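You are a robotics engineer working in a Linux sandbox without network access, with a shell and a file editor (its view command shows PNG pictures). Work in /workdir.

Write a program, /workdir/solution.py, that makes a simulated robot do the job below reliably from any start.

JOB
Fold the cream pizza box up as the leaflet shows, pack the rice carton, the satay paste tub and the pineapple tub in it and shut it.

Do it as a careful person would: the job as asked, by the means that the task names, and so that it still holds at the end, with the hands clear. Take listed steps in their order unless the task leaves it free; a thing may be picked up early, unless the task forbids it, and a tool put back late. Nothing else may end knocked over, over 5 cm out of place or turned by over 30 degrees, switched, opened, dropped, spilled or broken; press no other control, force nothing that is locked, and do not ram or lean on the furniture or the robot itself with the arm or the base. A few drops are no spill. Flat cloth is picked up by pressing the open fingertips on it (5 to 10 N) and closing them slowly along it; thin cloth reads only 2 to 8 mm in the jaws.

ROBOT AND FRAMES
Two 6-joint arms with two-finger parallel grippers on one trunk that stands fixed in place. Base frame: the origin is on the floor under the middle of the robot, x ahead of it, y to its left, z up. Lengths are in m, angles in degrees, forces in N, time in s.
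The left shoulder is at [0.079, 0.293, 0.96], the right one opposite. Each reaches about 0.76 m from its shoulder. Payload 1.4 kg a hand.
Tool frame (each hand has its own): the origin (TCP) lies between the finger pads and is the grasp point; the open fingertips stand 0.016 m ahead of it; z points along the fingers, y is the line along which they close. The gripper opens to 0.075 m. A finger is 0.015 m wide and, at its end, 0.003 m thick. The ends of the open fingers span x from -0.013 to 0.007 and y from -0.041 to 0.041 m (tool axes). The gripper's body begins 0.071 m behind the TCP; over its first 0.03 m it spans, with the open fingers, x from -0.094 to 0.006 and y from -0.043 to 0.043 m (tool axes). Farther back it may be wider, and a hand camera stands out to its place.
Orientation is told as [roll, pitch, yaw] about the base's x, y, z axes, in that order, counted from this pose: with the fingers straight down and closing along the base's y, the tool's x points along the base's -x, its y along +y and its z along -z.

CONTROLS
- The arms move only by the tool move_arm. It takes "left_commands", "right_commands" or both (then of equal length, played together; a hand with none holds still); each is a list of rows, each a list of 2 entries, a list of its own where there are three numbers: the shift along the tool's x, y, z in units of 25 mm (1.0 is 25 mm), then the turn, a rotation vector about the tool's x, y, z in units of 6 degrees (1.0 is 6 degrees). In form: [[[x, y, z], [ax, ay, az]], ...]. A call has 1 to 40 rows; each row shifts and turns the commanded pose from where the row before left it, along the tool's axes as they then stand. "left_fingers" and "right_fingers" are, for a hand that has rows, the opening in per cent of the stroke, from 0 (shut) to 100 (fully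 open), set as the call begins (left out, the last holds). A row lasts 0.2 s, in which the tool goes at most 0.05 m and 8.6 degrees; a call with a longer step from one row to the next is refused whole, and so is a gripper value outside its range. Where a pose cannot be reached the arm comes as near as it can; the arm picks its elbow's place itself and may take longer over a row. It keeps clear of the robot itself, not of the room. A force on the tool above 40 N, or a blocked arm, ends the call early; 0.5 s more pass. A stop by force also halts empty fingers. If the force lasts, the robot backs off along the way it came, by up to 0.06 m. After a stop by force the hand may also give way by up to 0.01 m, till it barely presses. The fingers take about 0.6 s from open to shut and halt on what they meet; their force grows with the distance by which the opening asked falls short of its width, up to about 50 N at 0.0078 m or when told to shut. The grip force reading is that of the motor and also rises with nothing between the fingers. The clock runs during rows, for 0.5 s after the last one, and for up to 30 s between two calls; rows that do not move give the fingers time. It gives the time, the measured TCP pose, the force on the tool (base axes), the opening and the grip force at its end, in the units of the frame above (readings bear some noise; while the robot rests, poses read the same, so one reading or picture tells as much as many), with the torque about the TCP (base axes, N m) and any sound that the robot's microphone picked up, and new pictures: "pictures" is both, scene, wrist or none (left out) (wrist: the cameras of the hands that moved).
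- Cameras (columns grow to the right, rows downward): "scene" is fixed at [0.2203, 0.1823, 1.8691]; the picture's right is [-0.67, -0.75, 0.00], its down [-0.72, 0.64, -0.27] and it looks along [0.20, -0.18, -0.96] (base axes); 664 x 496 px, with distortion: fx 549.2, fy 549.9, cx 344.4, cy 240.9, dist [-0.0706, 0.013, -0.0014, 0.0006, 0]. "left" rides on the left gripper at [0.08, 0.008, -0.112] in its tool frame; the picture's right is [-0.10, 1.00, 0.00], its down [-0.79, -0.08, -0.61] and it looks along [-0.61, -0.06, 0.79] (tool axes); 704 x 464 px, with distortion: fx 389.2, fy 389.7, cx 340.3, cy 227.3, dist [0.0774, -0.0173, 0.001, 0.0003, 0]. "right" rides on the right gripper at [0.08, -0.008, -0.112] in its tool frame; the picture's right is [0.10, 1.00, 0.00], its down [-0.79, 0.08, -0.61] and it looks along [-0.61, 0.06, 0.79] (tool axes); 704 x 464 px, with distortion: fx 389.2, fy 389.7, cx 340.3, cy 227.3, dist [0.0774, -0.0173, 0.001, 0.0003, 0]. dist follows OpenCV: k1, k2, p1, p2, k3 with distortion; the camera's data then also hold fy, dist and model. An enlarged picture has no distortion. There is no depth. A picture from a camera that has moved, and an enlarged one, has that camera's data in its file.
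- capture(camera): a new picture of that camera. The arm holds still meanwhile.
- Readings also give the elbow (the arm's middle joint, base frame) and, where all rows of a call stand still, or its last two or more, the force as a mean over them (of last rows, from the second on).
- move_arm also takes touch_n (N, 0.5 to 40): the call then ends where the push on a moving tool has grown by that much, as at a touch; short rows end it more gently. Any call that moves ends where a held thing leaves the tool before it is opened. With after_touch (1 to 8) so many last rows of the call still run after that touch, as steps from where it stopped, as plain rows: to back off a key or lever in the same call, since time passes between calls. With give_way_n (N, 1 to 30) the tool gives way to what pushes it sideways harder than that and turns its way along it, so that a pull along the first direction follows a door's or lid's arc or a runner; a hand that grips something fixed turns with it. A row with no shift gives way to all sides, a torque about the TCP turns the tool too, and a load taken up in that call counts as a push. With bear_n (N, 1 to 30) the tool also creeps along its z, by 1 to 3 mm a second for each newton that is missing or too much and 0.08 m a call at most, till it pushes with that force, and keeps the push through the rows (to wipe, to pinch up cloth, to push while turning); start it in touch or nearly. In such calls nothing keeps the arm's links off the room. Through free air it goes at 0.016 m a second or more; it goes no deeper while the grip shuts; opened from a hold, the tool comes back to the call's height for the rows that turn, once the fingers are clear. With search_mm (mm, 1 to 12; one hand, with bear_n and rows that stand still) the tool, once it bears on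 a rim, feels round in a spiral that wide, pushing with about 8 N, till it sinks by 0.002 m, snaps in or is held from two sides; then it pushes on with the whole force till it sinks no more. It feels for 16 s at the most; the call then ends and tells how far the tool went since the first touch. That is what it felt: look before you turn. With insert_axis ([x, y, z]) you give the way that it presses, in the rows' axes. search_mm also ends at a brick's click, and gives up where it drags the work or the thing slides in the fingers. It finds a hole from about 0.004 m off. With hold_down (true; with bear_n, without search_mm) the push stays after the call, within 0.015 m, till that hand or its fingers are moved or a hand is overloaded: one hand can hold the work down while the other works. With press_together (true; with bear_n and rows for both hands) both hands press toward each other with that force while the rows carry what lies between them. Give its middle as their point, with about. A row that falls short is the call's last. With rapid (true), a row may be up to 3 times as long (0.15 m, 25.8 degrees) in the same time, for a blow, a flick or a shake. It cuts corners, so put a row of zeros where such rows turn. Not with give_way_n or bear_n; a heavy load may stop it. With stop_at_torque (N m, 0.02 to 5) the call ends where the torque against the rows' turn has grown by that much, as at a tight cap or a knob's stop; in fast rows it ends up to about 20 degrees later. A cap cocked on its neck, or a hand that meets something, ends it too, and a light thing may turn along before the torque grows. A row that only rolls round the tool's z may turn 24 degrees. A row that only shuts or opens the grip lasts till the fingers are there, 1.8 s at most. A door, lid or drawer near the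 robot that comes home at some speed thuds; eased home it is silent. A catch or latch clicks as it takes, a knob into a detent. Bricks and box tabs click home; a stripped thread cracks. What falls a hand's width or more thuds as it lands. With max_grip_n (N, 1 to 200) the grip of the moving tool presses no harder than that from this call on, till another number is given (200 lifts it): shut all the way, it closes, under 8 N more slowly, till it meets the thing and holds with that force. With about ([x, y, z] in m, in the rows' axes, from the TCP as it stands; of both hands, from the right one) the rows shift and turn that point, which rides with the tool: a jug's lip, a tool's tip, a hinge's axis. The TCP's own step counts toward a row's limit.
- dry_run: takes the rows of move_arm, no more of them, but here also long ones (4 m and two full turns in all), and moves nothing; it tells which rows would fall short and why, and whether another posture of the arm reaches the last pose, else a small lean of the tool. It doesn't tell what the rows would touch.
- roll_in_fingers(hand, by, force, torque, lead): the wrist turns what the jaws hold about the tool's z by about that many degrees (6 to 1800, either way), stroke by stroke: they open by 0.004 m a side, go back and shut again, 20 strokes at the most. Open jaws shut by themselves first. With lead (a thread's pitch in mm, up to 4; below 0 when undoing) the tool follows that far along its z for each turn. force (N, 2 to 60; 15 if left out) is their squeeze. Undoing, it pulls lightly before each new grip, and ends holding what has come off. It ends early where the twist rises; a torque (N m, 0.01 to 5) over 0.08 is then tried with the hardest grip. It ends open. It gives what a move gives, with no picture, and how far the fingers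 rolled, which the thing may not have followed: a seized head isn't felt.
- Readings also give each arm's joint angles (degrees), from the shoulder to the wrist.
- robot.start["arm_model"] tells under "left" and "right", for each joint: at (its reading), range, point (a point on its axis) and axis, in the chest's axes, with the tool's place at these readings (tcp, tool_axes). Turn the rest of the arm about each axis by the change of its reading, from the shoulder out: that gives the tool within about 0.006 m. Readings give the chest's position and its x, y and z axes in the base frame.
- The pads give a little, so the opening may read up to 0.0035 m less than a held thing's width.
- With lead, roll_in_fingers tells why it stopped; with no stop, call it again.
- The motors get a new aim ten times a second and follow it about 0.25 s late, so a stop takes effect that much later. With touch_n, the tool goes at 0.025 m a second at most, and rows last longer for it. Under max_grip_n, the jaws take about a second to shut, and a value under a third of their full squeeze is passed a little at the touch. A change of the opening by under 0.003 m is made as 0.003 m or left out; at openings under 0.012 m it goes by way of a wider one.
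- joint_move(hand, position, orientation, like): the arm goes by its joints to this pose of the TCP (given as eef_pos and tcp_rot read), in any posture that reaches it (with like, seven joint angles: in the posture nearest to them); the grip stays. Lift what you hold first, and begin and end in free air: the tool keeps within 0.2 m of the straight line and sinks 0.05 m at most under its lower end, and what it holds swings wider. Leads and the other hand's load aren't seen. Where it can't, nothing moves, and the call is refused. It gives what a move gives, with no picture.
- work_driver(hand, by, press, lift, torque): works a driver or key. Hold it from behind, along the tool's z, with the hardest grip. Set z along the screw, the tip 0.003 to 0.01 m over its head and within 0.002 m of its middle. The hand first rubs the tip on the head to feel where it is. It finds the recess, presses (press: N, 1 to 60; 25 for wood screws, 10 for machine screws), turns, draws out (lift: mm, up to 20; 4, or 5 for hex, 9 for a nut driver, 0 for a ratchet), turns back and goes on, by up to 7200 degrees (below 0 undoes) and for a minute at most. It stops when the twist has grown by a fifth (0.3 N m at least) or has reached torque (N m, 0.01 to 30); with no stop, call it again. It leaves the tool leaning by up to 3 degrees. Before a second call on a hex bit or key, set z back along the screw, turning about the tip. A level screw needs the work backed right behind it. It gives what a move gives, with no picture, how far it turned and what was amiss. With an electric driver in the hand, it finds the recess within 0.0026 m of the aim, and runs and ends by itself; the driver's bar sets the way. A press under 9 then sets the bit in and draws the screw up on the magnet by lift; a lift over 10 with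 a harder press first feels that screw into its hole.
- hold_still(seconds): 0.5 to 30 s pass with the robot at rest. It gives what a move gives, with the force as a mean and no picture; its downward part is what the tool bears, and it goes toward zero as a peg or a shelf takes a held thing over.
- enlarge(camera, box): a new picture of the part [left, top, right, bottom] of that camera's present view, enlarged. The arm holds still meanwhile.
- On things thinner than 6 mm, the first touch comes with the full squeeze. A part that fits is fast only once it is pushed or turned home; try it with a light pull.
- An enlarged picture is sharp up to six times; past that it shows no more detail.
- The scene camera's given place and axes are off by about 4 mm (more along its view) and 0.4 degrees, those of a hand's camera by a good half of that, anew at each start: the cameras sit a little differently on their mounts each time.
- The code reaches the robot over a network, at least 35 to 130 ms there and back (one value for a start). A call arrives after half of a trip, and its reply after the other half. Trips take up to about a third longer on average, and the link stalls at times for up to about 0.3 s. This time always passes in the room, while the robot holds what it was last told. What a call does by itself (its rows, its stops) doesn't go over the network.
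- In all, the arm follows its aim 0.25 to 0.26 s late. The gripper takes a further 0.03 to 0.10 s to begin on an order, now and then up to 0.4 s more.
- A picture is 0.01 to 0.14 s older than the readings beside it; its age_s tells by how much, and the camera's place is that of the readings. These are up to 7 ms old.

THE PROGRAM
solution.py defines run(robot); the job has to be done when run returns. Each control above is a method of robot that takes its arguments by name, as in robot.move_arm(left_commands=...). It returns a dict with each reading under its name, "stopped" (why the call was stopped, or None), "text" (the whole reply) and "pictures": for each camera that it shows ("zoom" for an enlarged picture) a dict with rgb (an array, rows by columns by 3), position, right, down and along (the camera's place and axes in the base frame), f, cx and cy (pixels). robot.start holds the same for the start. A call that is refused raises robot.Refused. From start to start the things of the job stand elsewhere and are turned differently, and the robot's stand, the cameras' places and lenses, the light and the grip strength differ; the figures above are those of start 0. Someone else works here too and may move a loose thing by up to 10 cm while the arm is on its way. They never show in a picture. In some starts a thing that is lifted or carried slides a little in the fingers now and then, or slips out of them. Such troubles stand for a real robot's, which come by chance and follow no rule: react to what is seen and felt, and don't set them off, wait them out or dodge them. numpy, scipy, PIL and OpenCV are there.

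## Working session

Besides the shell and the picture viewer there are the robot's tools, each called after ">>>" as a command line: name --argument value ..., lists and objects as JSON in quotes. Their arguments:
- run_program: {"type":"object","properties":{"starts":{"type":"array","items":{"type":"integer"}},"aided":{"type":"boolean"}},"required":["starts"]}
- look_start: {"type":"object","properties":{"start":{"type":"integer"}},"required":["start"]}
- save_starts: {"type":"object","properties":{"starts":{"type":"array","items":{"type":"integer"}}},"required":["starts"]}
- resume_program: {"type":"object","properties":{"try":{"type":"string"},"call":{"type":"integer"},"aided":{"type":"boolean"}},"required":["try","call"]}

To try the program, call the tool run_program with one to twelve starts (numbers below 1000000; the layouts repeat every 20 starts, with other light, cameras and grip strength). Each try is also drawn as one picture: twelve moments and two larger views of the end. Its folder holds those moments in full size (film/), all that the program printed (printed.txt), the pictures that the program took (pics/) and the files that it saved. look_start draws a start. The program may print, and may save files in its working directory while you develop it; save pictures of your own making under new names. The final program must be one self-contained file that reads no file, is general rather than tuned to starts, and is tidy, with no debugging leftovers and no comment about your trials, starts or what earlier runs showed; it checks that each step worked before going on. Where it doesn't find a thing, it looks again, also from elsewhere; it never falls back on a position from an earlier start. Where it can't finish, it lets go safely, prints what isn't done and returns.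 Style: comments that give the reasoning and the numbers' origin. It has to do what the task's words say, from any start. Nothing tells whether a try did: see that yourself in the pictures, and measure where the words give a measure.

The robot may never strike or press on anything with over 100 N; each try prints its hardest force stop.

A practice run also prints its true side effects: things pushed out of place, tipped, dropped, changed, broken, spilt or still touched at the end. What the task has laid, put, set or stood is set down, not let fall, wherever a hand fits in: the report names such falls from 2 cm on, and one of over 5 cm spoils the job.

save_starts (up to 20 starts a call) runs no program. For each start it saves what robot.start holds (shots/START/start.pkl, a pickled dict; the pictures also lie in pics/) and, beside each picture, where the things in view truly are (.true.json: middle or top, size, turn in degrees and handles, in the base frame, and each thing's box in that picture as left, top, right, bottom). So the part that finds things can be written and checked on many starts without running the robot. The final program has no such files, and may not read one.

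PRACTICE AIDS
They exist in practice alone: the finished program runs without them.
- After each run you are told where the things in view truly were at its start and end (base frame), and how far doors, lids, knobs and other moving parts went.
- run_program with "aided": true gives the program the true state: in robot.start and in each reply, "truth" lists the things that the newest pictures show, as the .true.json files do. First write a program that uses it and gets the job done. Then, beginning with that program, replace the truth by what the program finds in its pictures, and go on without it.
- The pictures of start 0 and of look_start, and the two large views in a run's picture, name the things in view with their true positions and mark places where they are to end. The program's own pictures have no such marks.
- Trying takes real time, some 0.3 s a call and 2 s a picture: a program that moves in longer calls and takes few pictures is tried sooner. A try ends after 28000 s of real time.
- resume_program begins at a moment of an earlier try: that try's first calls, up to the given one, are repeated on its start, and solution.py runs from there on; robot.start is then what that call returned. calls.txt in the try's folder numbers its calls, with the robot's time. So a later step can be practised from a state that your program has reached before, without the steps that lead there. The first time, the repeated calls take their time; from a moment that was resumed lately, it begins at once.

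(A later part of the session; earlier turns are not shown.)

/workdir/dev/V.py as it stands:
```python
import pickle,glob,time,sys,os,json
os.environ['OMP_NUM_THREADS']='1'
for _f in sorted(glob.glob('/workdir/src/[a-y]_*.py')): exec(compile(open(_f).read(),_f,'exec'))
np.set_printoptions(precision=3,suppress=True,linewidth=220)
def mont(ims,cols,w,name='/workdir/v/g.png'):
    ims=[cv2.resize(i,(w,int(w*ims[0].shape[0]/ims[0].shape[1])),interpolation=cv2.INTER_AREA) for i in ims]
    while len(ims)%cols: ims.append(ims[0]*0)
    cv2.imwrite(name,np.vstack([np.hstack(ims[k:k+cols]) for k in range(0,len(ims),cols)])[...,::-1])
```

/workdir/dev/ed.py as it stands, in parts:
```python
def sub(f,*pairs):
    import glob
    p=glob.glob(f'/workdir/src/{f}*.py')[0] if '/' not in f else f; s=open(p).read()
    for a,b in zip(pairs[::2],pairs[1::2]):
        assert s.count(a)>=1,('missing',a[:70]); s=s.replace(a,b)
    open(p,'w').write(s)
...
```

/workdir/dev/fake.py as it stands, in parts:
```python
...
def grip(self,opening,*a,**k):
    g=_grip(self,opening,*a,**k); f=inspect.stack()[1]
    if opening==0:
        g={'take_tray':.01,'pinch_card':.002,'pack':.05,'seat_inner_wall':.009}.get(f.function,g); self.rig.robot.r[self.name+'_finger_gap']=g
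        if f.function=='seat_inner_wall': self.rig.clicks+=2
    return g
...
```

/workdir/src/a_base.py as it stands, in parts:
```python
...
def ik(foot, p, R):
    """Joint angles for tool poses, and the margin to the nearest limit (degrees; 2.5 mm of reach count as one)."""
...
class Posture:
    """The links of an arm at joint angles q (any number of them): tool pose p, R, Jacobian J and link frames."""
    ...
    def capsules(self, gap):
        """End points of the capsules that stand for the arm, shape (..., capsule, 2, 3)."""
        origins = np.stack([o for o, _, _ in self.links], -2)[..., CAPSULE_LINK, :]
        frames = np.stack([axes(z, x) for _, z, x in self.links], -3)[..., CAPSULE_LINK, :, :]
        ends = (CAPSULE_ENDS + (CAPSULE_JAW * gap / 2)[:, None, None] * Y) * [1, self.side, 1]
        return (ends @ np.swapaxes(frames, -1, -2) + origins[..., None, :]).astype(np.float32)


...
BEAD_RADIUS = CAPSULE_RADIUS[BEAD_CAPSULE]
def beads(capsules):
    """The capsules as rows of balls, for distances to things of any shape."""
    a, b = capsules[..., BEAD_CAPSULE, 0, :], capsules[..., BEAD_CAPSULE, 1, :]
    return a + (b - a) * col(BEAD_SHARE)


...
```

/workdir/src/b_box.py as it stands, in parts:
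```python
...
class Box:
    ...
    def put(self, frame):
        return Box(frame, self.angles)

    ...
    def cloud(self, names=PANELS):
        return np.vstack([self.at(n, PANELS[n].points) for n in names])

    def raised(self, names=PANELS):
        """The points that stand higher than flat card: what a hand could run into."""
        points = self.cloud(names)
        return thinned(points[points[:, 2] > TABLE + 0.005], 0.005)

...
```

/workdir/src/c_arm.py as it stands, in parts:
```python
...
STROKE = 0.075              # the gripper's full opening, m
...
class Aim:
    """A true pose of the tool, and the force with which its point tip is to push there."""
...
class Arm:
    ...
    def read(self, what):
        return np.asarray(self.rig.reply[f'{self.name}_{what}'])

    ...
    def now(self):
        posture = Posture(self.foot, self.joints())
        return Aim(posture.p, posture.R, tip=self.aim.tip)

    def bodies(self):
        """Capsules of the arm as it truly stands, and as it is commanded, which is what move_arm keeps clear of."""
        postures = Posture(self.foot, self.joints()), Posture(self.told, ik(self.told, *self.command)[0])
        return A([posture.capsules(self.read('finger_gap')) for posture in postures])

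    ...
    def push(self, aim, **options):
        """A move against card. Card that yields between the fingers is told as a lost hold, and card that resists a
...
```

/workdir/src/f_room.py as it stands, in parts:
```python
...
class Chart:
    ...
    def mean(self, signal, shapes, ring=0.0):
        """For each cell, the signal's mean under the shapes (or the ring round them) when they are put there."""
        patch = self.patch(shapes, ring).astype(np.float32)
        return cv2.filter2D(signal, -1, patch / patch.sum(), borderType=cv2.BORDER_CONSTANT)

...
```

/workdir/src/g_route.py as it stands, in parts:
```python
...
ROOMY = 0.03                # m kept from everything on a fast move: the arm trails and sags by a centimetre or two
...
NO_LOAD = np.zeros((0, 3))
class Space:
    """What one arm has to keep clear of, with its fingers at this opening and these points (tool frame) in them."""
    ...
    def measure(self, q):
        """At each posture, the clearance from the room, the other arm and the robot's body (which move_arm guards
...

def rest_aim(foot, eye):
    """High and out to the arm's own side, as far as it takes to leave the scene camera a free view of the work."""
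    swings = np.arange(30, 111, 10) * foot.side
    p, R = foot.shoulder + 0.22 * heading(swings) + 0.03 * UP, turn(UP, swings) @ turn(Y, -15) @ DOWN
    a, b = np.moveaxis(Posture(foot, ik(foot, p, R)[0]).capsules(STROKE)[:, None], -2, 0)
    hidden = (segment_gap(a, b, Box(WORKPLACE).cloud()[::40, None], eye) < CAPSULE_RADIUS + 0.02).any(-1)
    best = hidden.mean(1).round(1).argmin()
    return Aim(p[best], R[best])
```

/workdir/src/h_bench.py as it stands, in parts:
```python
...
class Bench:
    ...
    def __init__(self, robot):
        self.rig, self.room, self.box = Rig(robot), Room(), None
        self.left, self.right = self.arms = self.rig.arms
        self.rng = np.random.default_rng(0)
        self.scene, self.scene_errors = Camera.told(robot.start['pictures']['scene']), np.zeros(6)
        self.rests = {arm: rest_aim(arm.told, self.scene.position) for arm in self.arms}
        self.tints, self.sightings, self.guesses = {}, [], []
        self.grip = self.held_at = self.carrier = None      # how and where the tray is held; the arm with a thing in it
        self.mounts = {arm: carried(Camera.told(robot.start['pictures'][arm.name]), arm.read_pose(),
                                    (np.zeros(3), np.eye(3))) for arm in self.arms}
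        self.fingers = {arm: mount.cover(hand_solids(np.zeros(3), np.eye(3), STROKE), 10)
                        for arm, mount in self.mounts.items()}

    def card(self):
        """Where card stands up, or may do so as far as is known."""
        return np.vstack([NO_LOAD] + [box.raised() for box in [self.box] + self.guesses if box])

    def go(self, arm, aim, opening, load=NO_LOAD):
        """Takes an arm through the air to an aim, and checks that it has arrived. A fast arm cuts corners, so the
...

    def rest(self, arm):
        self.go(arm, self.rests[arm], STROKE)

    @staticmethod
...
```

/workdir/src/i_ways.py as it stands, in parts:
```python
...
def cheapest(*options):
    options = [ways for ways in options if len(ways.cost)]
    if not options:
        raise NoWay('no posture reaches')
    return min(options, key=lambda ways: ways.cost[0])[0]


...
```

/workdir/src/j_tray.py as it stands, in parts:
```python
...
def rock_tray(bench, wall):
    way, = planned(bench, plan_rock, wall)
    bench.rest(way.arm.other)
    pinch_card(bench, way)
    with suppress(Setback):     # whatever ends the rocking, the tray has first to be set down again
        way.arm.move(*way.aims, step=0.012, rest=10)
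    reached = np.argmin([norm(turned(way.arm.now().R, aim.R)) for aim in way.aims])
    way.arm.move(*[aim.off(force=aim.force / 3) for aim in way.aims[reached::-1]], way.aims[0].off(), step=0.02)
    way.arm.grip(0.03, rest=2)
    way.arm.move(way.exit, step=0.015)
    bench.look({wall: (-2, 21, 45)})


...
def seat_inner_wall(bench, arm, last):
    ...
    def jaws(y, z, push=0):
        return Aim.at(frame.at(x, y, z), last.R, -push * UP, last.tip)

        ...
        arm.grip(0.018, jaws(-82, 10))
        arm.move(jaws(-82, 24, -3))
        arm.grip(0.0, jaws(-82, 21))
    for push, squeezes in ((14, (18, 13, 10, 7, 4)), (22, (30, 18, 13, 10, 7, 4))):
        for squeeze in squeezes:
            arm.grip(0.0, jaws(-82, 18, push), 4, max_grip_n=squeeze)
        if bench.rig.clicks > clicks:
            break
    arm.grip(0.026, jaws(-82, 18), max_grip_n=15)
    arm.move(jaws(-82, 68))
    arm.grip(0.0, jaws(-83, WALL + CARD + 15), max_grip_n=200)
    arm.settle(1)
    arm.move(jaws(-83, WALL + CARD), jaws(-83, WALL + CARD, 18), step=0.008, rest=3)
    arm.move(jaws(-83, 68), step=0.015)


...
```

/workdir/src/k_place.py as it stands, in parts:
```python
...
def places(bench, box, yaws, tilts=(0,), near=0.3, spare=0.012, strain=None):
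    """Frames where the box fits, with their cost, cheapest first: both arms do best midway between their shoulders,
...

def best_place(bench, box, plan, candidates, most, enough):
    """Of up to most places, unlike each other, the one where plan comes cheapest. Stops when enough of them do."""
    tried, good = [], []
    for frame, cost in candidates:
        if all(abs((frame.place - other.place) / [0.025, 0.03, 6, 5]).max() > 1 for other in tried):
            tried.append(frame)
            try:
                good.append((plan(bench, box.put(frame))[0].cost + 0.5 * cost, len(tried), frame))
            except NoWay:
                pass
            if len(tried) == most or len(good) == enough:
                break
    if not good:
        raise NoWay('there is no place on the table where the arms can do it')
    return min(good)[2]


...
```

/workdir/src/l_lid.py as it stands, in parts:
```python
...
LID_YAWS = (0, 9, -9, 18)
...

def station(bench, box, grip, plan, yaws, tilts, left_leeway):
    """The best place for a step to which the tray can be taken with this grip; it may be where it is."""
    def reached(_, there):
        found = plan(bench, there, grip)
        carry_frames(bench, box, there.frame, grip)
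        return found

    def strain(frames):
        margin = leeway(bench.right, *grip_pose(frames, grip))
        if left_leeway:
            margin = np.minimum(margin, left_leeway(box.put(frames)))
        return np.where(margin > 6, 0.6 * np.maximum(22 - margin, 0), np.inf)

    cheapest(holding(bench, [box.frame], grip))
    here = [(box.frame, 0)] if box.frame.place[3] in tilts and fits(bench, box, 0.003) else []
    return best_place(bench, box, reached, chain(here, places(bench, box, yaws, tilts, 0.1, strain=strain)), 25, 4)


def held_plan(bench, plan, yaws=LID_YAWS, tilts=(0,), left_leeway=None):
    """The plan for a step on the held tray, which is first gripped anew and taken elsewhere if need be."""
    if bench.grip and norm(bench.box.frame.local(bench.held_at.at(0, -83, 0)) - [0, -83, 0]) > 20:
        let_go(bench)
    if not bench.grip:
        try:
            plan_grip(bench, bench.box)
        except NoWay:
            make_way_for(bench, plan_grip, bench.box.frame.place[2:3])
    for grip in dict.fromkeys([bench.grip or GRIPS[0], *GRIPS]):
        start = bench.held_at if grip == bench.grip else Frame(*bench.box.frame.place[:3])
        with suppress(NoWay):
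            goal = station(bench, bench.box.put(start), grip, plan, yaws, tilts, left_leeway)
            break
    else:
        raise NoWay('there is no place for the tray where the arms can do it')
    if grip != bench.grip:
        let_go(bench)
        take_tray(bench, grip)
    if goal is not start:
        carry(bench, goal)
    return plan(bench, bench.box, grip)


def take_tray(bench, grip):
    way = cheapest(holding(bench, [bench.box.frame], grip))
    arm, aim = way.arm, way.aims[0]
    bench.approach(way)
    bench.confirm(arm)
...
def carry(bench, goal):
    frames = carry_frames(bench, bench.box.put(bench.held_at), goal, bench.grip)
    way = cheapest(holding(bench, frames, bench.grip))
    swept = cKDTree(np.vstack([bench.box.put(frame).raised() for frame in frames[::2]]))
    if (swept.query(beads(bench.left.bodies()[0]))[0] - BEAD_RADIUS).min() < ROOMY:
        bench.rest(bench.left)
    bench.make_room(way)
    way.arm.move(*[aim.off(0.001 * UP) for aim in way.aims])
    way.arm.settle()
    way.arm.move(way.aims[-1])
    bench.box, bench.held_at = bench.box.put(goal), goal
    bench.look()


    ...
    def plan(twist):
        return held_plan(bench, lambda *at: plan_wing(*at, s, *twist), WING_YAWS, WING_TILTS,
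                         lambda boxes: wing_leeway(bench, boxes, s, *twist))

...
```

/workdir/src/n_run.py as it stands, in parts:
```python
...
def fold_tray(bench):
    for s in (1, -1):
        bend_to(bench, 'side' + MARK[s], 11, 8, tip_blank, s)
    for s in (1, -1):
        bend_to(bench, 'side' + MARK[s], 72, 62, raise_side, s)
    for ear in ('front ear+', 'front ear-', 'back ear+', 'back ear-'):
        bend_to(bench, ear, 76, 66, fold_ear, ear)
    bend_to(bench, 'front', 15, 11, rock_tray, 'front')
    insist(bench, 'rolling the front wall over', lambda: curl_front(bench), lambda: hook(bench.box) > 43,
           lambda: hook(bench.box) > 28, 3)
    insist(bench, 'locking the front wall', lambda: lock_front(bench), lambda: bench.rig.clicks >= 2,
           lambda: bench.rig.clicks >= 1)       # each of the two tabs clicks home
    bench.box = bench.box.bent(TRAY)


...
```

```bash
cd /workdir; cat dev/ed.py; cat > /tmp/e1.py <<'E'
exec(open('/workdir/dev/ed.py').read())
sub('g_','''def rest_aim(foot, eye):
    """High and out to the arm's own side, as far as it takes to leave the scene camera a free view of the work."""''',
'''def rest_postures(foot, eye):
    """High and out to the arm's own side; first those that leave the scene camera a free view of the work."""''',
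'''    a, b = np.moveaxis(Posture(foot, ik(foot, p, R)[0]).capsules(STROKE)[:, None], -2, 0)
''','''    q = ik(foot, p, R)[0]
    a, b = np.moveaxis(Posture(foot, q).capsules(STROKE)[:, None], -2, 0)
''','''    best = hidden.mean(1).round(1).argmin()
    return Aim(p[best], R[best])''','''    return q[np.argsort(hidden.mean(1).round(1), kind='stable')]''')
sub('h_','rest_aim(arm.told','rest_postures(arm.told','''    def rest(self, arm):
        self.go(arm, self.rests[arm], STROKE)
''','''    def rest(self, arm, swept=NO_LOAD):
        """Puts an arm aside, clear of the box and of the points that the box is about to sweep through."""
        gaps = Space(arm, self.room, np.vstack([self.card(), swept]), STROKE).measure(self.rests[arm])[0][:, 0]
        posture = Posture(arm.foot, self.rests[arm][np.minimum(gaps, ROOMY + 0.01).argmax()])
        self.go(arm, Aim(posture.p, posture.R), STROKE)
''')
sub('l_','''    swept = cKDTree(np.vstack([bench.box.put(frame).raised() for frame in frames[::2]]))
    if (swept.query(beads(bench.left.bodies()[0]))[0] - BEAD_RADIUS).min() < ROOMY:
        bench.rest(bench.left)
''','''    swept = np.vstack([bench.box.put(frame).raised() for frame in frames[::-2]])
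    if (cKDTree(swept).query(beads(bench.left.bodies()[0]))[0] - BEAD_RADIUS).min() < ROOMY:
        bench.rest(bench.left, swept)
''','def station(bench, box, grip, plan, yaws, tilts, left_leeway):','def station(bench, box, grip, plan, yaws, tilts, left_leeway, failed):',
'''    return best_place(bench, box, reached, chain(here, places(bench, box, yaws, tilts, 0.1, strain=strain)), 25, 4)''',
'''    candidates = chain(here, places(bench, box, yaws, tilts, 0.1, strain=strain))
    return best_place(bench, box, reached, candidates, 25, 4, failed)''',
'''def held_plan(bench, plan, yaws=LID_YAWS, tilts=(0,), left_leeway=None):
    """The plan for a step on the held tray, which is first gripped anew and taken elsewhere if need be."""''',
'''def held_plan(bench, plan, yaws=LID_YAWS, tilts=(0,), left_leeway=None, failed=()):
    """The plan for a step on the held tray, which is first gripped anew and taken elsewhere if need be. The tray
    comes to stand a little otherwise than foreseen; if that spoils the plan, up to two more places are tried."""''',
'plan, yaws, tilts, left_leeway)\n            break','plan, yaws, tilts, left_leeway, failed)\n            break',
'''        carry(bench, goal)
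    return plan(bench, bench.box, grip)
''','''        carry(bench, goal)
    try:
        return plan(bench, bench.box, grip)
    except NoWay:
        if len(failed) == 2:
            raise
        return held_plan(bench, plan, yaws, tilts, left_leeway, (*failed, goal))
''')
sub('k_','''def best_place(bench, box, plan, candidates, most, enough):
    """Of up to most places, unlike each other, the one where plan comes cheapest. Stops when enough of them do."""
    tried, good = [], []''','''def best_place(bench, box, plan, candidates, most, enough, failed=()):
    """Of up to most places, unlike each other and those that have failed, the one where plan comes cheapest. Stops
    when enough of them do."""
    tried, good = list(failed), []''')
sub('j_','''    bench.rest(way.arm.other)
    pinch_card''','''    card = (bench.box.cloud() - way.hover.p + way.hover.p - way.aims[0].p) @ way.aims[0].R
    bench.rest(way.arm.other, np.vstack([aim.p + card @ aim.R.T for aim in way.aims]))
    pinch_card'''.replace(' - way.hover.p + way.hover.p',''),
'''    arm.grip(0.026, jaws(-82, 18), max_grip_n=15)
''','''    arm.push(arm.now(), step=0.01)      # opened under the push, the fingers would dart down
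    arm.grip(0.026, max_grip_n=15)
''')
sub('n_',"MARK[s], 72, 62, raise_side","MARK[s], 79, 70, raise_side")
E
python3 /tmp/e1.py; grep -n "rest_aim\|\.rests" -r src dev/*.py | cut -c1-160; timeout 500 python3 dev/fake.py 6 3 2>&1 | tail -15
```

```text
def sub(f,*pairs):
    import glob
    p=glob.glob(f'/workdir/src/{f}*.py')[0] if '/' not in f else f; s=open(p).read()
    for a,b in zip(pairs[::2],pairs[1::2]):
        assert s.count(a)>=1,('missing',a[:70]); s=s.replace(a,b)
    open(p,'w').write(s)
def span(f,a,b,new):
    import glob
    p=glob.glob(f'/workdir/src/{f}*.py')[0] if '/' not in f else f; s=open(p).read(); i=s.index(a); j=s.index(b,i+1) if b else len(s)
    open(p,'w').write(s[:i]+new+s[j:])
src/h_bench.py:13:        self.rests = {arm: rest_postures(arm.told, self.scene.position) for arm in self.arms}
src/h_bench.py:79:        gaps = Space(arm, self.room, np.vstack([self.card(), swept]), STROKE).measure(self.rests[arm])[0][:, 0]
src/h_bench.py:80:        posture = Posture(arm.foot, self.rests[arm][np.minimum(gaps, ROOMY + 0.01).argmax()])
== 6 ok sim 1138 cpu 77 calls 621 pics 120
get_bearings t=44 cpu=1;slide [330, 243, 28, 0];slide [350, 243, -4, 0];lay_out t=126 cpu=3;slide [330, 243, -11, 0];slide [370, 243, 3, 0];slide [350, 155, 3, 0];fold_tray t=705 cpu=35;carry [370, 143, 18, 0];carry [380, 168, 35, 10];wing+ -> 57 cost 2.1 grip (25, 0);carry [380, 168, 35, 10];! folding the wing+: the tray cannot be taken there @fold_lid;carry [390, 130, 75, 10];wing+ -> 88 cost 2.5 grip (30, -45);carry [380, 130, 65, 20];wing- -> 57 cost 1.2 grip (30, -45);carry [380, 143, 65, 10];wing- -> 88 cost 2.0 grip (30, -45);carry [380, 180, 18, 0];fold_lid t=1007 cpu=32;fill t=1082 cpu=4;close t=1138 cpu=2
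== 3 ok sim 991 cpu 45 calls 516 pics 96
get_bearings t=51 cpu=1;slide [400, 168, -1, 0];lay_out t=117 cpu=2;fold_tray t=632 cpu=19;carry [390, 80, 9, 0];carry [390, 92, 55, 10];wing+ -> 88 cost 2.0 grip (25, 0);carry [420, 105, 45, 20];wing- -> 88 cost 2.1 grip (25, 0);carry [390, 80, 9, 0];fold_lid t=870 cpu=18;fill t=937 cpu=4;close t=991 cpu=2;# fold_tray/raise_side/push arms -0.012;# fold_tray/raise_side arms -0.012
```

```bash
cd /workdir; cat src/a_base.py src/b_box.py
```

```text
"""Folds the pizza box, packs the rice kit in it and shuts it.

The order is the leaflet's: sides, ears, front wall, inner wall, back wall and lid, wings and flap; then the three
things go in and the lid comes down. Folded card springs back, so each crease is bent well past its angle while
the other hand holds the box. Before each step the box is measured with the cameras, and the step is repeated
if the pictures afterwards show that it fell short.

Units: the base frame is in m; places on the box (its "flat" and "box" frames) are in mm; angles are in degrees.
"""
import re
from contextlib import contextmanager, suppress
from itertools import chain

import cv2
import numpy as np
from scipy.optimize import least_squares
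from scipy.sparse.csgraph import dijkstra
from scipy.spatial import ConvexHull, cKDTree
from scipy.spatial.transform import Rotation

A = np.array
X, Y, UP = np.eye(3)
TABLE = 0.74                # height of the table top, m


class Setback(Exception):
    """A step did not go as meant; it may be tried again after a new look."""


class LostHold(Setback):
    """What the fingers held has left them."""


class OutOfReach(Setback):
    """An arm has not got to where it was sent, though it has touched nothing."""


class Blocked(Setback):
    """A call has ended with an arm so far from its command that the robot has taken the push off."""


class NoWay(Setback):
    """The arms cannot do a step where the box now lies."""


class Moved(Setback):
    """The box is no longer where it was seen."""


class GiveUp(Exception):
    """The job cannot be finished."""


# ---------------------------------------------------------------------------------------------------- geometry

def sind(a):
    return np.sin(np.radians(a))


def cosd(a):
    return np.cos(np.radians(a))


def dot(a, b):
    return (a * b).sum(-1)


def col(a):
    return np.asarray(a)[..., None]


def norm(v):
    return np.linalg.norm(v, axis=-1)


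def unit(v):
    return v / col(norm(v))


def apply(R, v):
    return (R @ col(v))[..., 0]


def heading(a):
    """Level unit vector at this angle from x."""
    return np.stack([cosd(a), sind(a), 0 * sind(a)], -1)


def turn(axis, angle=1.0):
    """Rotation matrices about unit axes (or by rotation vectors, in degrees)."""
    v = np.asarray(axis, float) * col(angle)
    return Rotation.from_rotvec(v.reshape(-1, 3), degrees=True).as_matrix().reshape(v.shape + (3,))


def turned(R, Q):
    """Rotation vector from R to Q, in R's axes."""
    return Rotation.from_matrix(R.T @ Q).as_rotvec(degrees=True)


def axes(z, x):
    """Tool axes with the fingers along z and the camera's side toward x."""
    z = unit(z)
    x = unit(x - z * col(dot(x, z)))
    return np.stack([x, np.cross(z + 0 * x, x), z + 0 * x], -1)


def grid(*values):
    """All combinations of the values, one array for each."""
    return [g.ravel().astype(float) for g in np.meshgrid(*values, indexing='ij')]


def steps(a, b, most):
    """From a to b in equal steps no longer than most."""
    return np.linspace(a, b, int(abs(b - a) / most) + 2)


def thinned(points, cell):
    return points[np.unique((points / cell).round().astype(int), axis=0, return_index=True)[1]]


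def segment_gap(a0, a1, b0, b1):
    """Least distance between the segments a0-a1 and b0-b1."""
    u, v, r = a1 - a0, b1 - b0, a0 - b0
    uu, vv, uv, ur, vr = dot(u, u) + 1e-12, dot(v, v) + 1e-12, dot(u, v), dot(u, r), dot(v, r)
    s = np.clip((uv * vr - ur * vv) / (uu * vv - uv * uv + 1e-14), 0, 1)
    t = np.clip((uv * s + vr) / vv, 0, 1)
    s = np.clip((uv * t - ur) / uu, 0, 1)
    return norm(r + u * col(s) - v * col(t))


class Frame:
    """Where the box lies: origin under the middle of its base, x across, y toward the lid.

    With a tilt it stands on the foot of its front wall, the back raised; x and y still name the untilted place.
    Arrays stand for many places at once.
    """

    def __init__(self, x, y, yaw, tilt=0.0):
        self.place = A(np.broadcast_arrays(x, y, yaw, tilt), float)
        level = turn(UP, yaw)
        self.R = level @ turn(X, tilt)
        self.origin = col(x) * X + col(y) * Y + TABLE * UP + (level - self.R) @ A([0, -0.088, 0])
        self.ex, self.ey, self.ez = np.moveaxis(self.R, -1, 0)

    def at(self, *mm):
        """Base frame point(s) for box coordinates: at(x, y, z) or at(array)."""
        return self.origin + apply(self.R, A(mm if len(mm) > 1 else mm[0], float)) / 1000

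    def local(self, p):
        return (p - self.origin) @ self.R * 1000

    def moved(self, dx=0.0, dy=0.0, dyaw=0.0):
        return Frame(*(self.place + [dx, dy, dyaw, 0]))


# -------------------------------------------------------------------------------------------------- kinematics
# Closed-form model of the arms, with the lengths that robot.start["arm_model"] gives. It is needed to weigh
# thousands of hand postures at once, and to turn a wanted force into a command.

SIDE = {'left': 1, 'right': -1}
UPPER_ARM, FOREARM, WRIST, HAND, HAND_OFFSET, ELBOW_KINK = 0.264, 0.2522, 0.074, 0.1665, 0.0437, 13.76
Q_MIN, Q_MAX = A([-148, -88, 2, -88, 2, -118]), A([173, 118, 175, 88, 178, 118])    # 2 degrees inside the ranges
STIFFNESS = A([80, 80, 80, 10, 10, 10.])    # N m/rad by which each joint pulls toward its command
DOWN = np.diag([-1., 1, -1])                # the tool's axes at roll, pitch and yaw 0
TIP = A([0, 0, 0.016])                      # the shut fingertips in the tool frame


class Foot:
    """Where an arm stands: as its readings have it, or off by so many mm along x, y, z and degrees about x, y."""

    def __init__(self, side, errors=np.zeros(5)):
        self.side, self.shoulder = side, A([0.06, 0.3 * side, 0.96]) + errors[:3] / 1000
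        self.R = turn([*errors[3:], 0])


def ik(foot, p, R):
    """Joint angles for tool poses, and the margin to the nearest limit (degrees; 2.5 mm of reach count as one)."""
    side, x, z = foot.side, R[..., 0] @ foot.R, R[..., 2] @ foot.R
    w = (p - foot.shoulder) @ foot.R - HAND_OFFSET * x - HAND * z
    swing = np.degrees(np.arctan2(w[..., 1], w[..., 0]))
    out = heading(swing)
    bend = np.degrees(np.arcsin(np.clip(dot(z, np.cross(UP, out)), -1, 1)))
    pitch = np.degrees(np.arctan2(dot(z, out), -z[..., 2]))
    ahead = col(cosd(pitch)) * out + col(sind(pitch)) * UP
    far, high = dot(w, out) - WRIST * sind(pitch) - 0.02, w[..., 2] + WRIST * cosd(pitch)
    spare = UPPER_ARM + FOREARM - np.hypot(far, high)
    span = UPPER_ARM + FOREARM - np.maximum(spare, 1e-6)
    opening = np.arccos(np.clip((UPPER_ARM ** 2 + span ** 2 - FOREARM ** 2) / (2 * UPPER_ARM * span), -1, 1))
    upper = 90 - np.degrees(np.arctan2(high, far) + opening)
    fore = np.degrees(np.arctan2(far - UPPER_ARM * sind(upper), high - UPPER_ARM * cosd(upper))) % 360 + ELBOW_KINK
    roll = np.degrees(np.arctan2(dot(np.cross(ahead, x), z), -dot(ahead, x)))
    q = np.stack([-side * swing, upper, fore - upper, 180 - pitch - fore, 90 + side * bend, side * roll], -1)
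    return q, np.minimum(np.minimum(q - Q_MIN, Q_MAX - q).min(-1), spare * 400)


class Posture:
    """The links of an arm at joint angles q (any number of them): tool pose p, R, Jacobian J and link frames."""

    def __init__(self, foot, q):
        self.side = side = foot.side
        out, up = heading(-side * q[..., 0]) @ foot.R.T, foot.R[:, 2]
        across = np.cross(up, out)
        upper, fore, wrist = (col(sind(a)) * out + col(cosd(a)) * up for a in
                              (q[..., 1], q[..., 1] + q[..., 2] - ELBOW_KINK, q[..., 1:4].sum(-1)))
        j2 = foot.shoulder + 0.02 * out
        j3 = j2 + UPPER_ARM * upper
        j4 = j3 + FOREARM * fore
        j5 = j4 + WRIST * wrist
        ahead = np.cross(wrist, across)
        z = col(sind(q[..., 4])) * wrist - side * col(cosd(q[..., 4])) * across
        x = -col(cosd(q[..., 5])) * ahead + side * col(sind(q[..., 5])) * np.cross(z, ahead)
        self.p, self.R = j5 + HAND_OFFSET * x + HAND * z, axes(z, x)
        joints = ((-side * up, foot.shoulder), (across, j2), (across, j3), (across, j4), (side * ahead, j5),
                  (-side * z, j5))
        self.J = np.stack([np.concatenate([np.cross(a, self.p - o), a + 0 * z], -1) for a, o in joints], -1)
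        self.links = [(j4, fore, np.cross(across, fore)), (j5, wrist, -ahead), (j5, z, -ahead), (self.p, z, x),
                      (j3, upper, across)]

    def torques(self, force, tip):
        """Joint torques with which the tool point tip pushes with this force."""
        force = force + 0 * self.p
        wrench = np.concatenate([force, np.cross(apply(self.R, tip), force)], -1)
        return apply(np.swapaxes(self.J, -1, -2), wrench)

    def pull(self, force, tip):
        """How far the joints' commands must lie beyond this posture for that push."""
        return np.degrees(self.torques(force, tip) / STIFFNESS)

    def capsules(self, gap):
        """End points of the capsules that stand for the arm, shape (..., capsule, 2, 3)."""
        origins = np.stack([o for o, _, _ in self.links], -2)[..., CAPSULE_LINK, :]
        frames = np.stack([axes(z, x) for _, z, x in self.links], -3)[..., CAPSULE_LINK, :, :]
        ends = (CAPSULE_ENDS + (CAPSULE_JAW * gap / 2)[:, None, None] * Y) * [1, self.side, 1]
        return (ends @ np.swapaxes(frames, -1, -2) + origins[..., None, :]).astype(np.float32)


def _capsules():
    """Link, jaw, two ends and radius (mm) for the left arm, of which the right is the mirror image; measured in
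    pictures of the arm and with dry_run."""
    rows = [(4, 0, (3, 2, -264), (8, 6, 0), 40), (0, 0, (-64, 21, -218), (-10, 9, -43), 46),
            (0, 0, (-49, -52, -216), (-26, 27, -117), 37), (0, 0, (-14, -31, -207), (26, 25, -249), 40),
            (0, 0, (-2, -6, 0), (1, 5, 6), 45), (1, 0, (-5, 21, -54), (-12, -10, -28), 28),
            (1, 0, (-72, 0, -3), (4, 5, -5), 35), (2, 0, (0, 0, 0), (0, 0, 60), 29),
            (3, 0, (-44, -44, -96), (-44, 44, -96), 3), (3, 0, (-21, 0, -134), (79, 0, -118), 6),
            (3, 0, (86, 0, -110), (97, 0, -124), 12), (3, 0, (-91, -46, -83), (-91, 46, -83), 3),
            (3, 0, (-4, -45, -77), (-4, 45, -77), 3)]
    for s in (-1, 1):
        rows += [(3, 0, (-91, 46 * s, -83), (-4, 45 * s, -77), 3), (3, s, (8, 2 * s, 18), (-3, 16 * s, -48), 2),
                 (3, s, (-3, 4 * s, 14), (-88, 11 * s, -48), 2), (3, s, (13, 29 * s, -43), (-96, 24 * s, -53), 2),
                 (3, s, (0, 3 * s, 14), (-96, 24 * s, -53), 2), (3, s, (5, 3 * s, 14), (10, 27 * s, -45), 2)]
    link, jaw, a, b, radius = (A(c) for c in zip(*rows))
    return link, jaw, np.stack([a, b], 1) / 1000, radius / 1000


CAPSULE_LINK, CAPSULE_JAW, CAPSULE_ENDS, CAPSULE_RADIUS = _capsules()
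OUTER = CAPSULE_LINK % 4 > 0                # wrist and hand: the parts that come near the table and the trunk
CAMERA = 10                                 # the capsule round the hand's camera

_COUNTS = (norm(np.diff(CAPSULE_ENDS, axis=1)[:, 0]) / np.maximum(CAPSULE_RADIUS, 0.03)).astype(int) + 2
BEAD_CAPSULE = np.repeat(np.arange(len(_COUNTS)), _COUNTS)
BEAD_SHARE = np.hstack([np.linspace(0, 1, n) for n in _COUNTS])
BEAD_RADIUS = CAPSULE_RADIUS[BEAD_CAPSULE]


def beads(capsules):
    """The capsules as rows of balls, for distances to things of any shape."""
    a, b = capsules[..., BEAD_CAPSULE, 0, :], capsules[..., BEAD_CAPSULE, 1, :]
    return a + (b - a) * col(BEAD_SHARE)


def arms_gap(a, b):
    """Least distance between two arms, given as capsules."""
    d = segment_gap(a[..., :, None, 0, :], a[..., :, None, 1, :], b[..., None, :, 0, :], b[..., None, :, 1, :])
    return (d - CAPSULE_RADIUS[:, None] - CAPSULE_RADIUS).min((-1, -2))


def body_gap(capsules):
    """Distance of wrist and hand from the trunk's plate and the arms' feet, of the arm from the mast between them,
    and of the camera from its own upper arm. At nil, move_arm would stop them."""
    x, y, z = np.moveaxis(capsules[..., OUTER, :, :], -1, 0)
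    plate = np.hypot(np.maximum(x - 0.163, 0), np.maximum(z - 0.865, 0))
    foot = np.hypot(np.maximum(np.hypot(x - 0.06, abs(y) - 0.3) - 0.066, 0), np.maximum(z - 0.995, 0))
    trunk = (np.minimum(plate, foot).min(-1) - CAPSULE_RADIUS[OUTER]).min(-1)
    mast = (np.hypot(capsules[..., 0] + 0.04, capsules[..., 1]).min(-1) - CAPSULE_RADIUS).min(-1) - 0.04
    own = segment_gap(*(capsules[..., k, end, :] for k in (0, CAMERA) for end in (0, 1)))
    return np.min([trunk, mast, own - CAPSULE_RADIUS[[0, CAMERA]].sum()], 0)


def block(x, y, z):
    return np.stack(grid(x, y, z), -1)


# The hand as convex pieces (tool frame, mm). A finger is a wedge that widens away from the camera's side.
FINGER = A([(6, 0, 16), (-6, 0, 16), (6, 3, 16), (-6, 3, 16), (7, 0, -52), (7, 25, -52), (-94, 0, -35),
            (-94, 0, -52), (-94, 20, -35), (-94, 25, -52)], float)
PALM = [block((-94, 6), (-43, 43), (-55, -101)), block((-76, -12), (-32, 32), (-101, -200)),
        block((68, 102), (-22, 22), (-100, -138)), block((-20, 70), (-9, 9), (-114, -142))]
FINGER_FACES, *PALM_FACES = (np.unique(ConvexHull(v / 1000).equations.round(6), axis=0).astype(np.float32)
                             for v in [FINGER] + PALM)
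HAND_CORNERS = np.vstack([block((-94,), (-24, 24), (-36,)), block((7,), (-26, 26), (-48,)),
                          block((-94, 6), (-43, 43), (-60,)), block((100,), (-21, 21), (-105, -135))]) / 1000


def hand_gap(p, R, gap, points, tip=None, spare=0.0):
    """Least distance from the hand, at each pose, to the points; those within spare of tip may touch a finger."""
    v = ((points - p[..., None, :]) @ R).astype(np.float32)

    def outside(faces, v):
        return (v @ faces[:, :3].T + faces[:, 3]).max(-1)

    mirrored = v.copy()
    mirrored[..., 1] = abs(v[..., 1]) - gap / 2
    finger = outside(FINGER_FACES, mirrored)
    if spare:
        finger = np.where(norm(v - tip[..., None, :]) < spare, 1, finger)
    return np.min([finger] + [outside(faces, v) for faces in PALM_FACES], 0).min(-1, initial=1)


# ----------------------------------------------------------------------------------------------------- the box
# The blank's die line, measured in enlarged pictures (mm, flat frame). "-" is the side at x < 0.

CARD = 3.0                  # thickness, mm
WALL = 45.0                 # from a wall's crease to its top, mm


class Panel:
    """One flat piece of the blank: it turns about axis through pivot, and folds up for angles above 0."""

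    def __init__(self, parent, pivot, axis, outline):
        self.parent, self.pivot, self.axis, self.outline = parent, A([*pivot, CARD / 2]), axis, A(outline, float)
        along = unit(np.roll(self.outline, -1, 0) - self.outline)
        self.normals = np.c_[along[:, 1], -along[:, 0]]
        self.offsets = dot(self.normals, self.outline)
        low, high = self.outline.min(0), self.outline.max(0)
        inner = np.stack(grid(*(np.arange(a + 3.5, b, 8) for a, b in zip(low, high))), -1)
        self.inner = inner[self.depth(inner) > 0]
        rim = [np.linspace(a, b, int(norm(b - a) / 4) + 1, endpoint=False)
               for a, b in zip(self.outline, np.roll(self.outline, -1, 0))]
        points = np.vstack([self.inner] + rim)
        self.points = np.c_[points, np.full(len(points), CARD / 2)]

    def depth(self, flat):
        """How far these points lie inside the outline (below 0: outside)."""
        return (self.offsets - flat[..., :2] @ self.normals.T).min(-1)


def _panels():
    def mirrored(half):
        return half + [(-x, y) for x, y in half[::-1]]

    panels = {
        'base': Panel(None, (0, 0), X, mirrored([(81.5, -86.5), (81.5, 86.5)])),
        'front': Panel('base', (0, -86.5), -X, mirrored([(83, -131.5), (83, -92), (81.5, -86.5)])),
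        'top': Panel('front', (0, -131.5), -X, mirrored([(78.7, -138.5), (78.7, -131.5)])),
        'inner': Panel('top', (0, -138.5), -X, mirrored([(75.8, -181.5), (78.7, -138.5)])),
        'back': Panel('base', (0, 86.5), X, mirrored([(81.5, 86.5), (81.5, 131.5)])),
        'lid': Panel('back', (0, 131.5), X, mirrored([(77.5, 131.5), (77.5, 294.6)])),
        'flap': Panel('lid', (0, 294.6), X, mirrored([(72, 294.6), (60.5, 331)]))}
    for s, mark in ((-1, '-'), (1, '+')):
        def sided(points):
            return [(s * x, y) for x, y in points][::s]

        panels['side' + mark] = Panel('base', (s * 81.5, 0), -s * Y, sided(
            [(81.5, -83.5), (126.3, -83.5), (126.3, 83.5), (81.5, 83.5)]))
        panels['front ear' + mark] = Panel('side' + mark, (0, -83.3), -X, sided(
            [(84.5, -142), (115, -142), (124.7, -122), (124.7, -83.5), (84.5, -83.5)]))
        panels['back ear' + mark] = Panel('side' + mark, (0, 83.3), X, sided(
            [(84.5, 83.5), (124.7, 83.5), (124.7, 115.5), (115, 135.3), (84.5, 135.3)]))
        panels['wing' + mark] = Panel('lid', (s * 77, 0), -s * Y, sided(
            [(77, 138), (84.5, 139.3), (92, 144.3), (99, 152.5), (106.5, 164.3), (113.7, 178.7), (113.7, 273),
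             (77, 286.7)]))
    return panels


PANELS = _panels()
CREASES = list(PANELS)[1:]
MARK = {-1: '-', 1: '+'}


def family(name):
    """A panel and all that hang on it."""
    return [name] + [n for child, panel in PANELS.items() if panel.parent == name for n in family(child)]


def apart_from(*names):
    return [n for n in PANELS if not any(n in family(name) for name in names)]


class Box:
    """The box at one moment: its frame and the angle of each crease."""

    def __init__(self, frame, angles=None):
        self.frame, self.angles, self._placed = frame, {**dict.fromkeys(CREASES, 0.0), **(angles or {})}, {}

    def __getitem__(self, crease):
        return self.angles[crease]

    def bent(self, angles):
        return Box(self.frame, {**self.angles, **angles})

    def put(self, frame):
        return Box(frame, self.angles)

    def placed(self, name):
        """Axes and origin of the flat frame as it rides on this panel. Angles may be arrays: many boxes at once."""
        if name not in self._placed:
            panel = PANELS[name]
            if panel.parent:
                R, o = self.placed(panel.parent)
                Q = turn(panel.axis, self.angles[name])
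                self._placed[name] = R @ Q, o + apply(R, panel.pivot - Q @ panel.pivot) / 1000
            else:
                self._placed[name] = self.frame.R, self.frame.origin
        return self._placed[name]

    def along(self, name, direction):
        return apply(self.placed(name)[0], np.asarray(direction, float))

    def at(self, name, flat):
        """Where a point of a panel is; flat z runs from 0 on the outer face to CARD on the inner one."""
        return self.placed(name)[1] + self.along(name, flat) / 1000

    def cloud(self, names=PANELS):
        return np.vstack([self.at(n, PANELS[n].points) for n in names])

    def raised(self, names=PANELS):
        """The points that stand higher than flat card: what a hand could run into."""
        points = self.cloud(names)
        return thinned(points[points[:, 2] > TABLE + 0.005], 0.005)

    def solids(self):
        return [self.at(n, np.c_[p.outline, np.full(len(p.outline), CARD / 2)]) for n, p in PANELS.items()]

    def hides(self, eye, points, names=PANELS):
        """Whether one of these panels lies between the eye and each point; card within 2 mm of a point is its own."""
        hidden = np.zeros(points.shape[:-1], bool)
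        for name in names:
            R, o = self.placed(name)
            a, b = (eye - o) @ R * 1000 - UP * CARD / 2, (points - o) @ R * 1000 - UP * CARD / 2
            behind = (a[..., 2] * b[..., 2] < 0) & (abs(b[..., 2]) > 2)
            a, b = np.broadcast_to(a, b.shape)[behind], b[behind]
            hidden[behind] |= PANELS[name].depth(a + (b - a) * col(a[:, 2] / (a[:, 2] - b[:, 2]))) > -1
        return hidden


def _edges():
    """For each panel, points 4 mm apart on its cut edges and on its own crease, the direction from each into the
    panel, and which of them are on the crease. Slits, and the inner wall's two tabs, are left out."""
    edges = {}
    for name in CREASES:
        panel, rows = PANELS[name], []
        for a, b, n in zip(panel.outline, np.roll(panel.outline, -1, 0), panel.normals):
            count = int(norm(b - a) / 4)
            for p in a + (b - a) * col((np.arange(count) + 0.5) / max(count, 1)):
                crease = norm(np.cross(A([*p, CARD / 2]) - panel.pivot, panel.axis)) < 0.6
                slit = any(other.depth(p + n * d) > 0 for other in PANELS.values() for d in (1, 2.5, 4))
                if crease or not (slit or (p[1] < -181 and 25 < abs(p[0]) < 65)):
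                    rows.append((*p, CARD / 2, *-n, 0, crease))
        edges[name] = A(rows)[:, :3], A(rows)[:, 3:6], A(rows)[:, 6] > 0
    return edges


EDGES = _edges()
```

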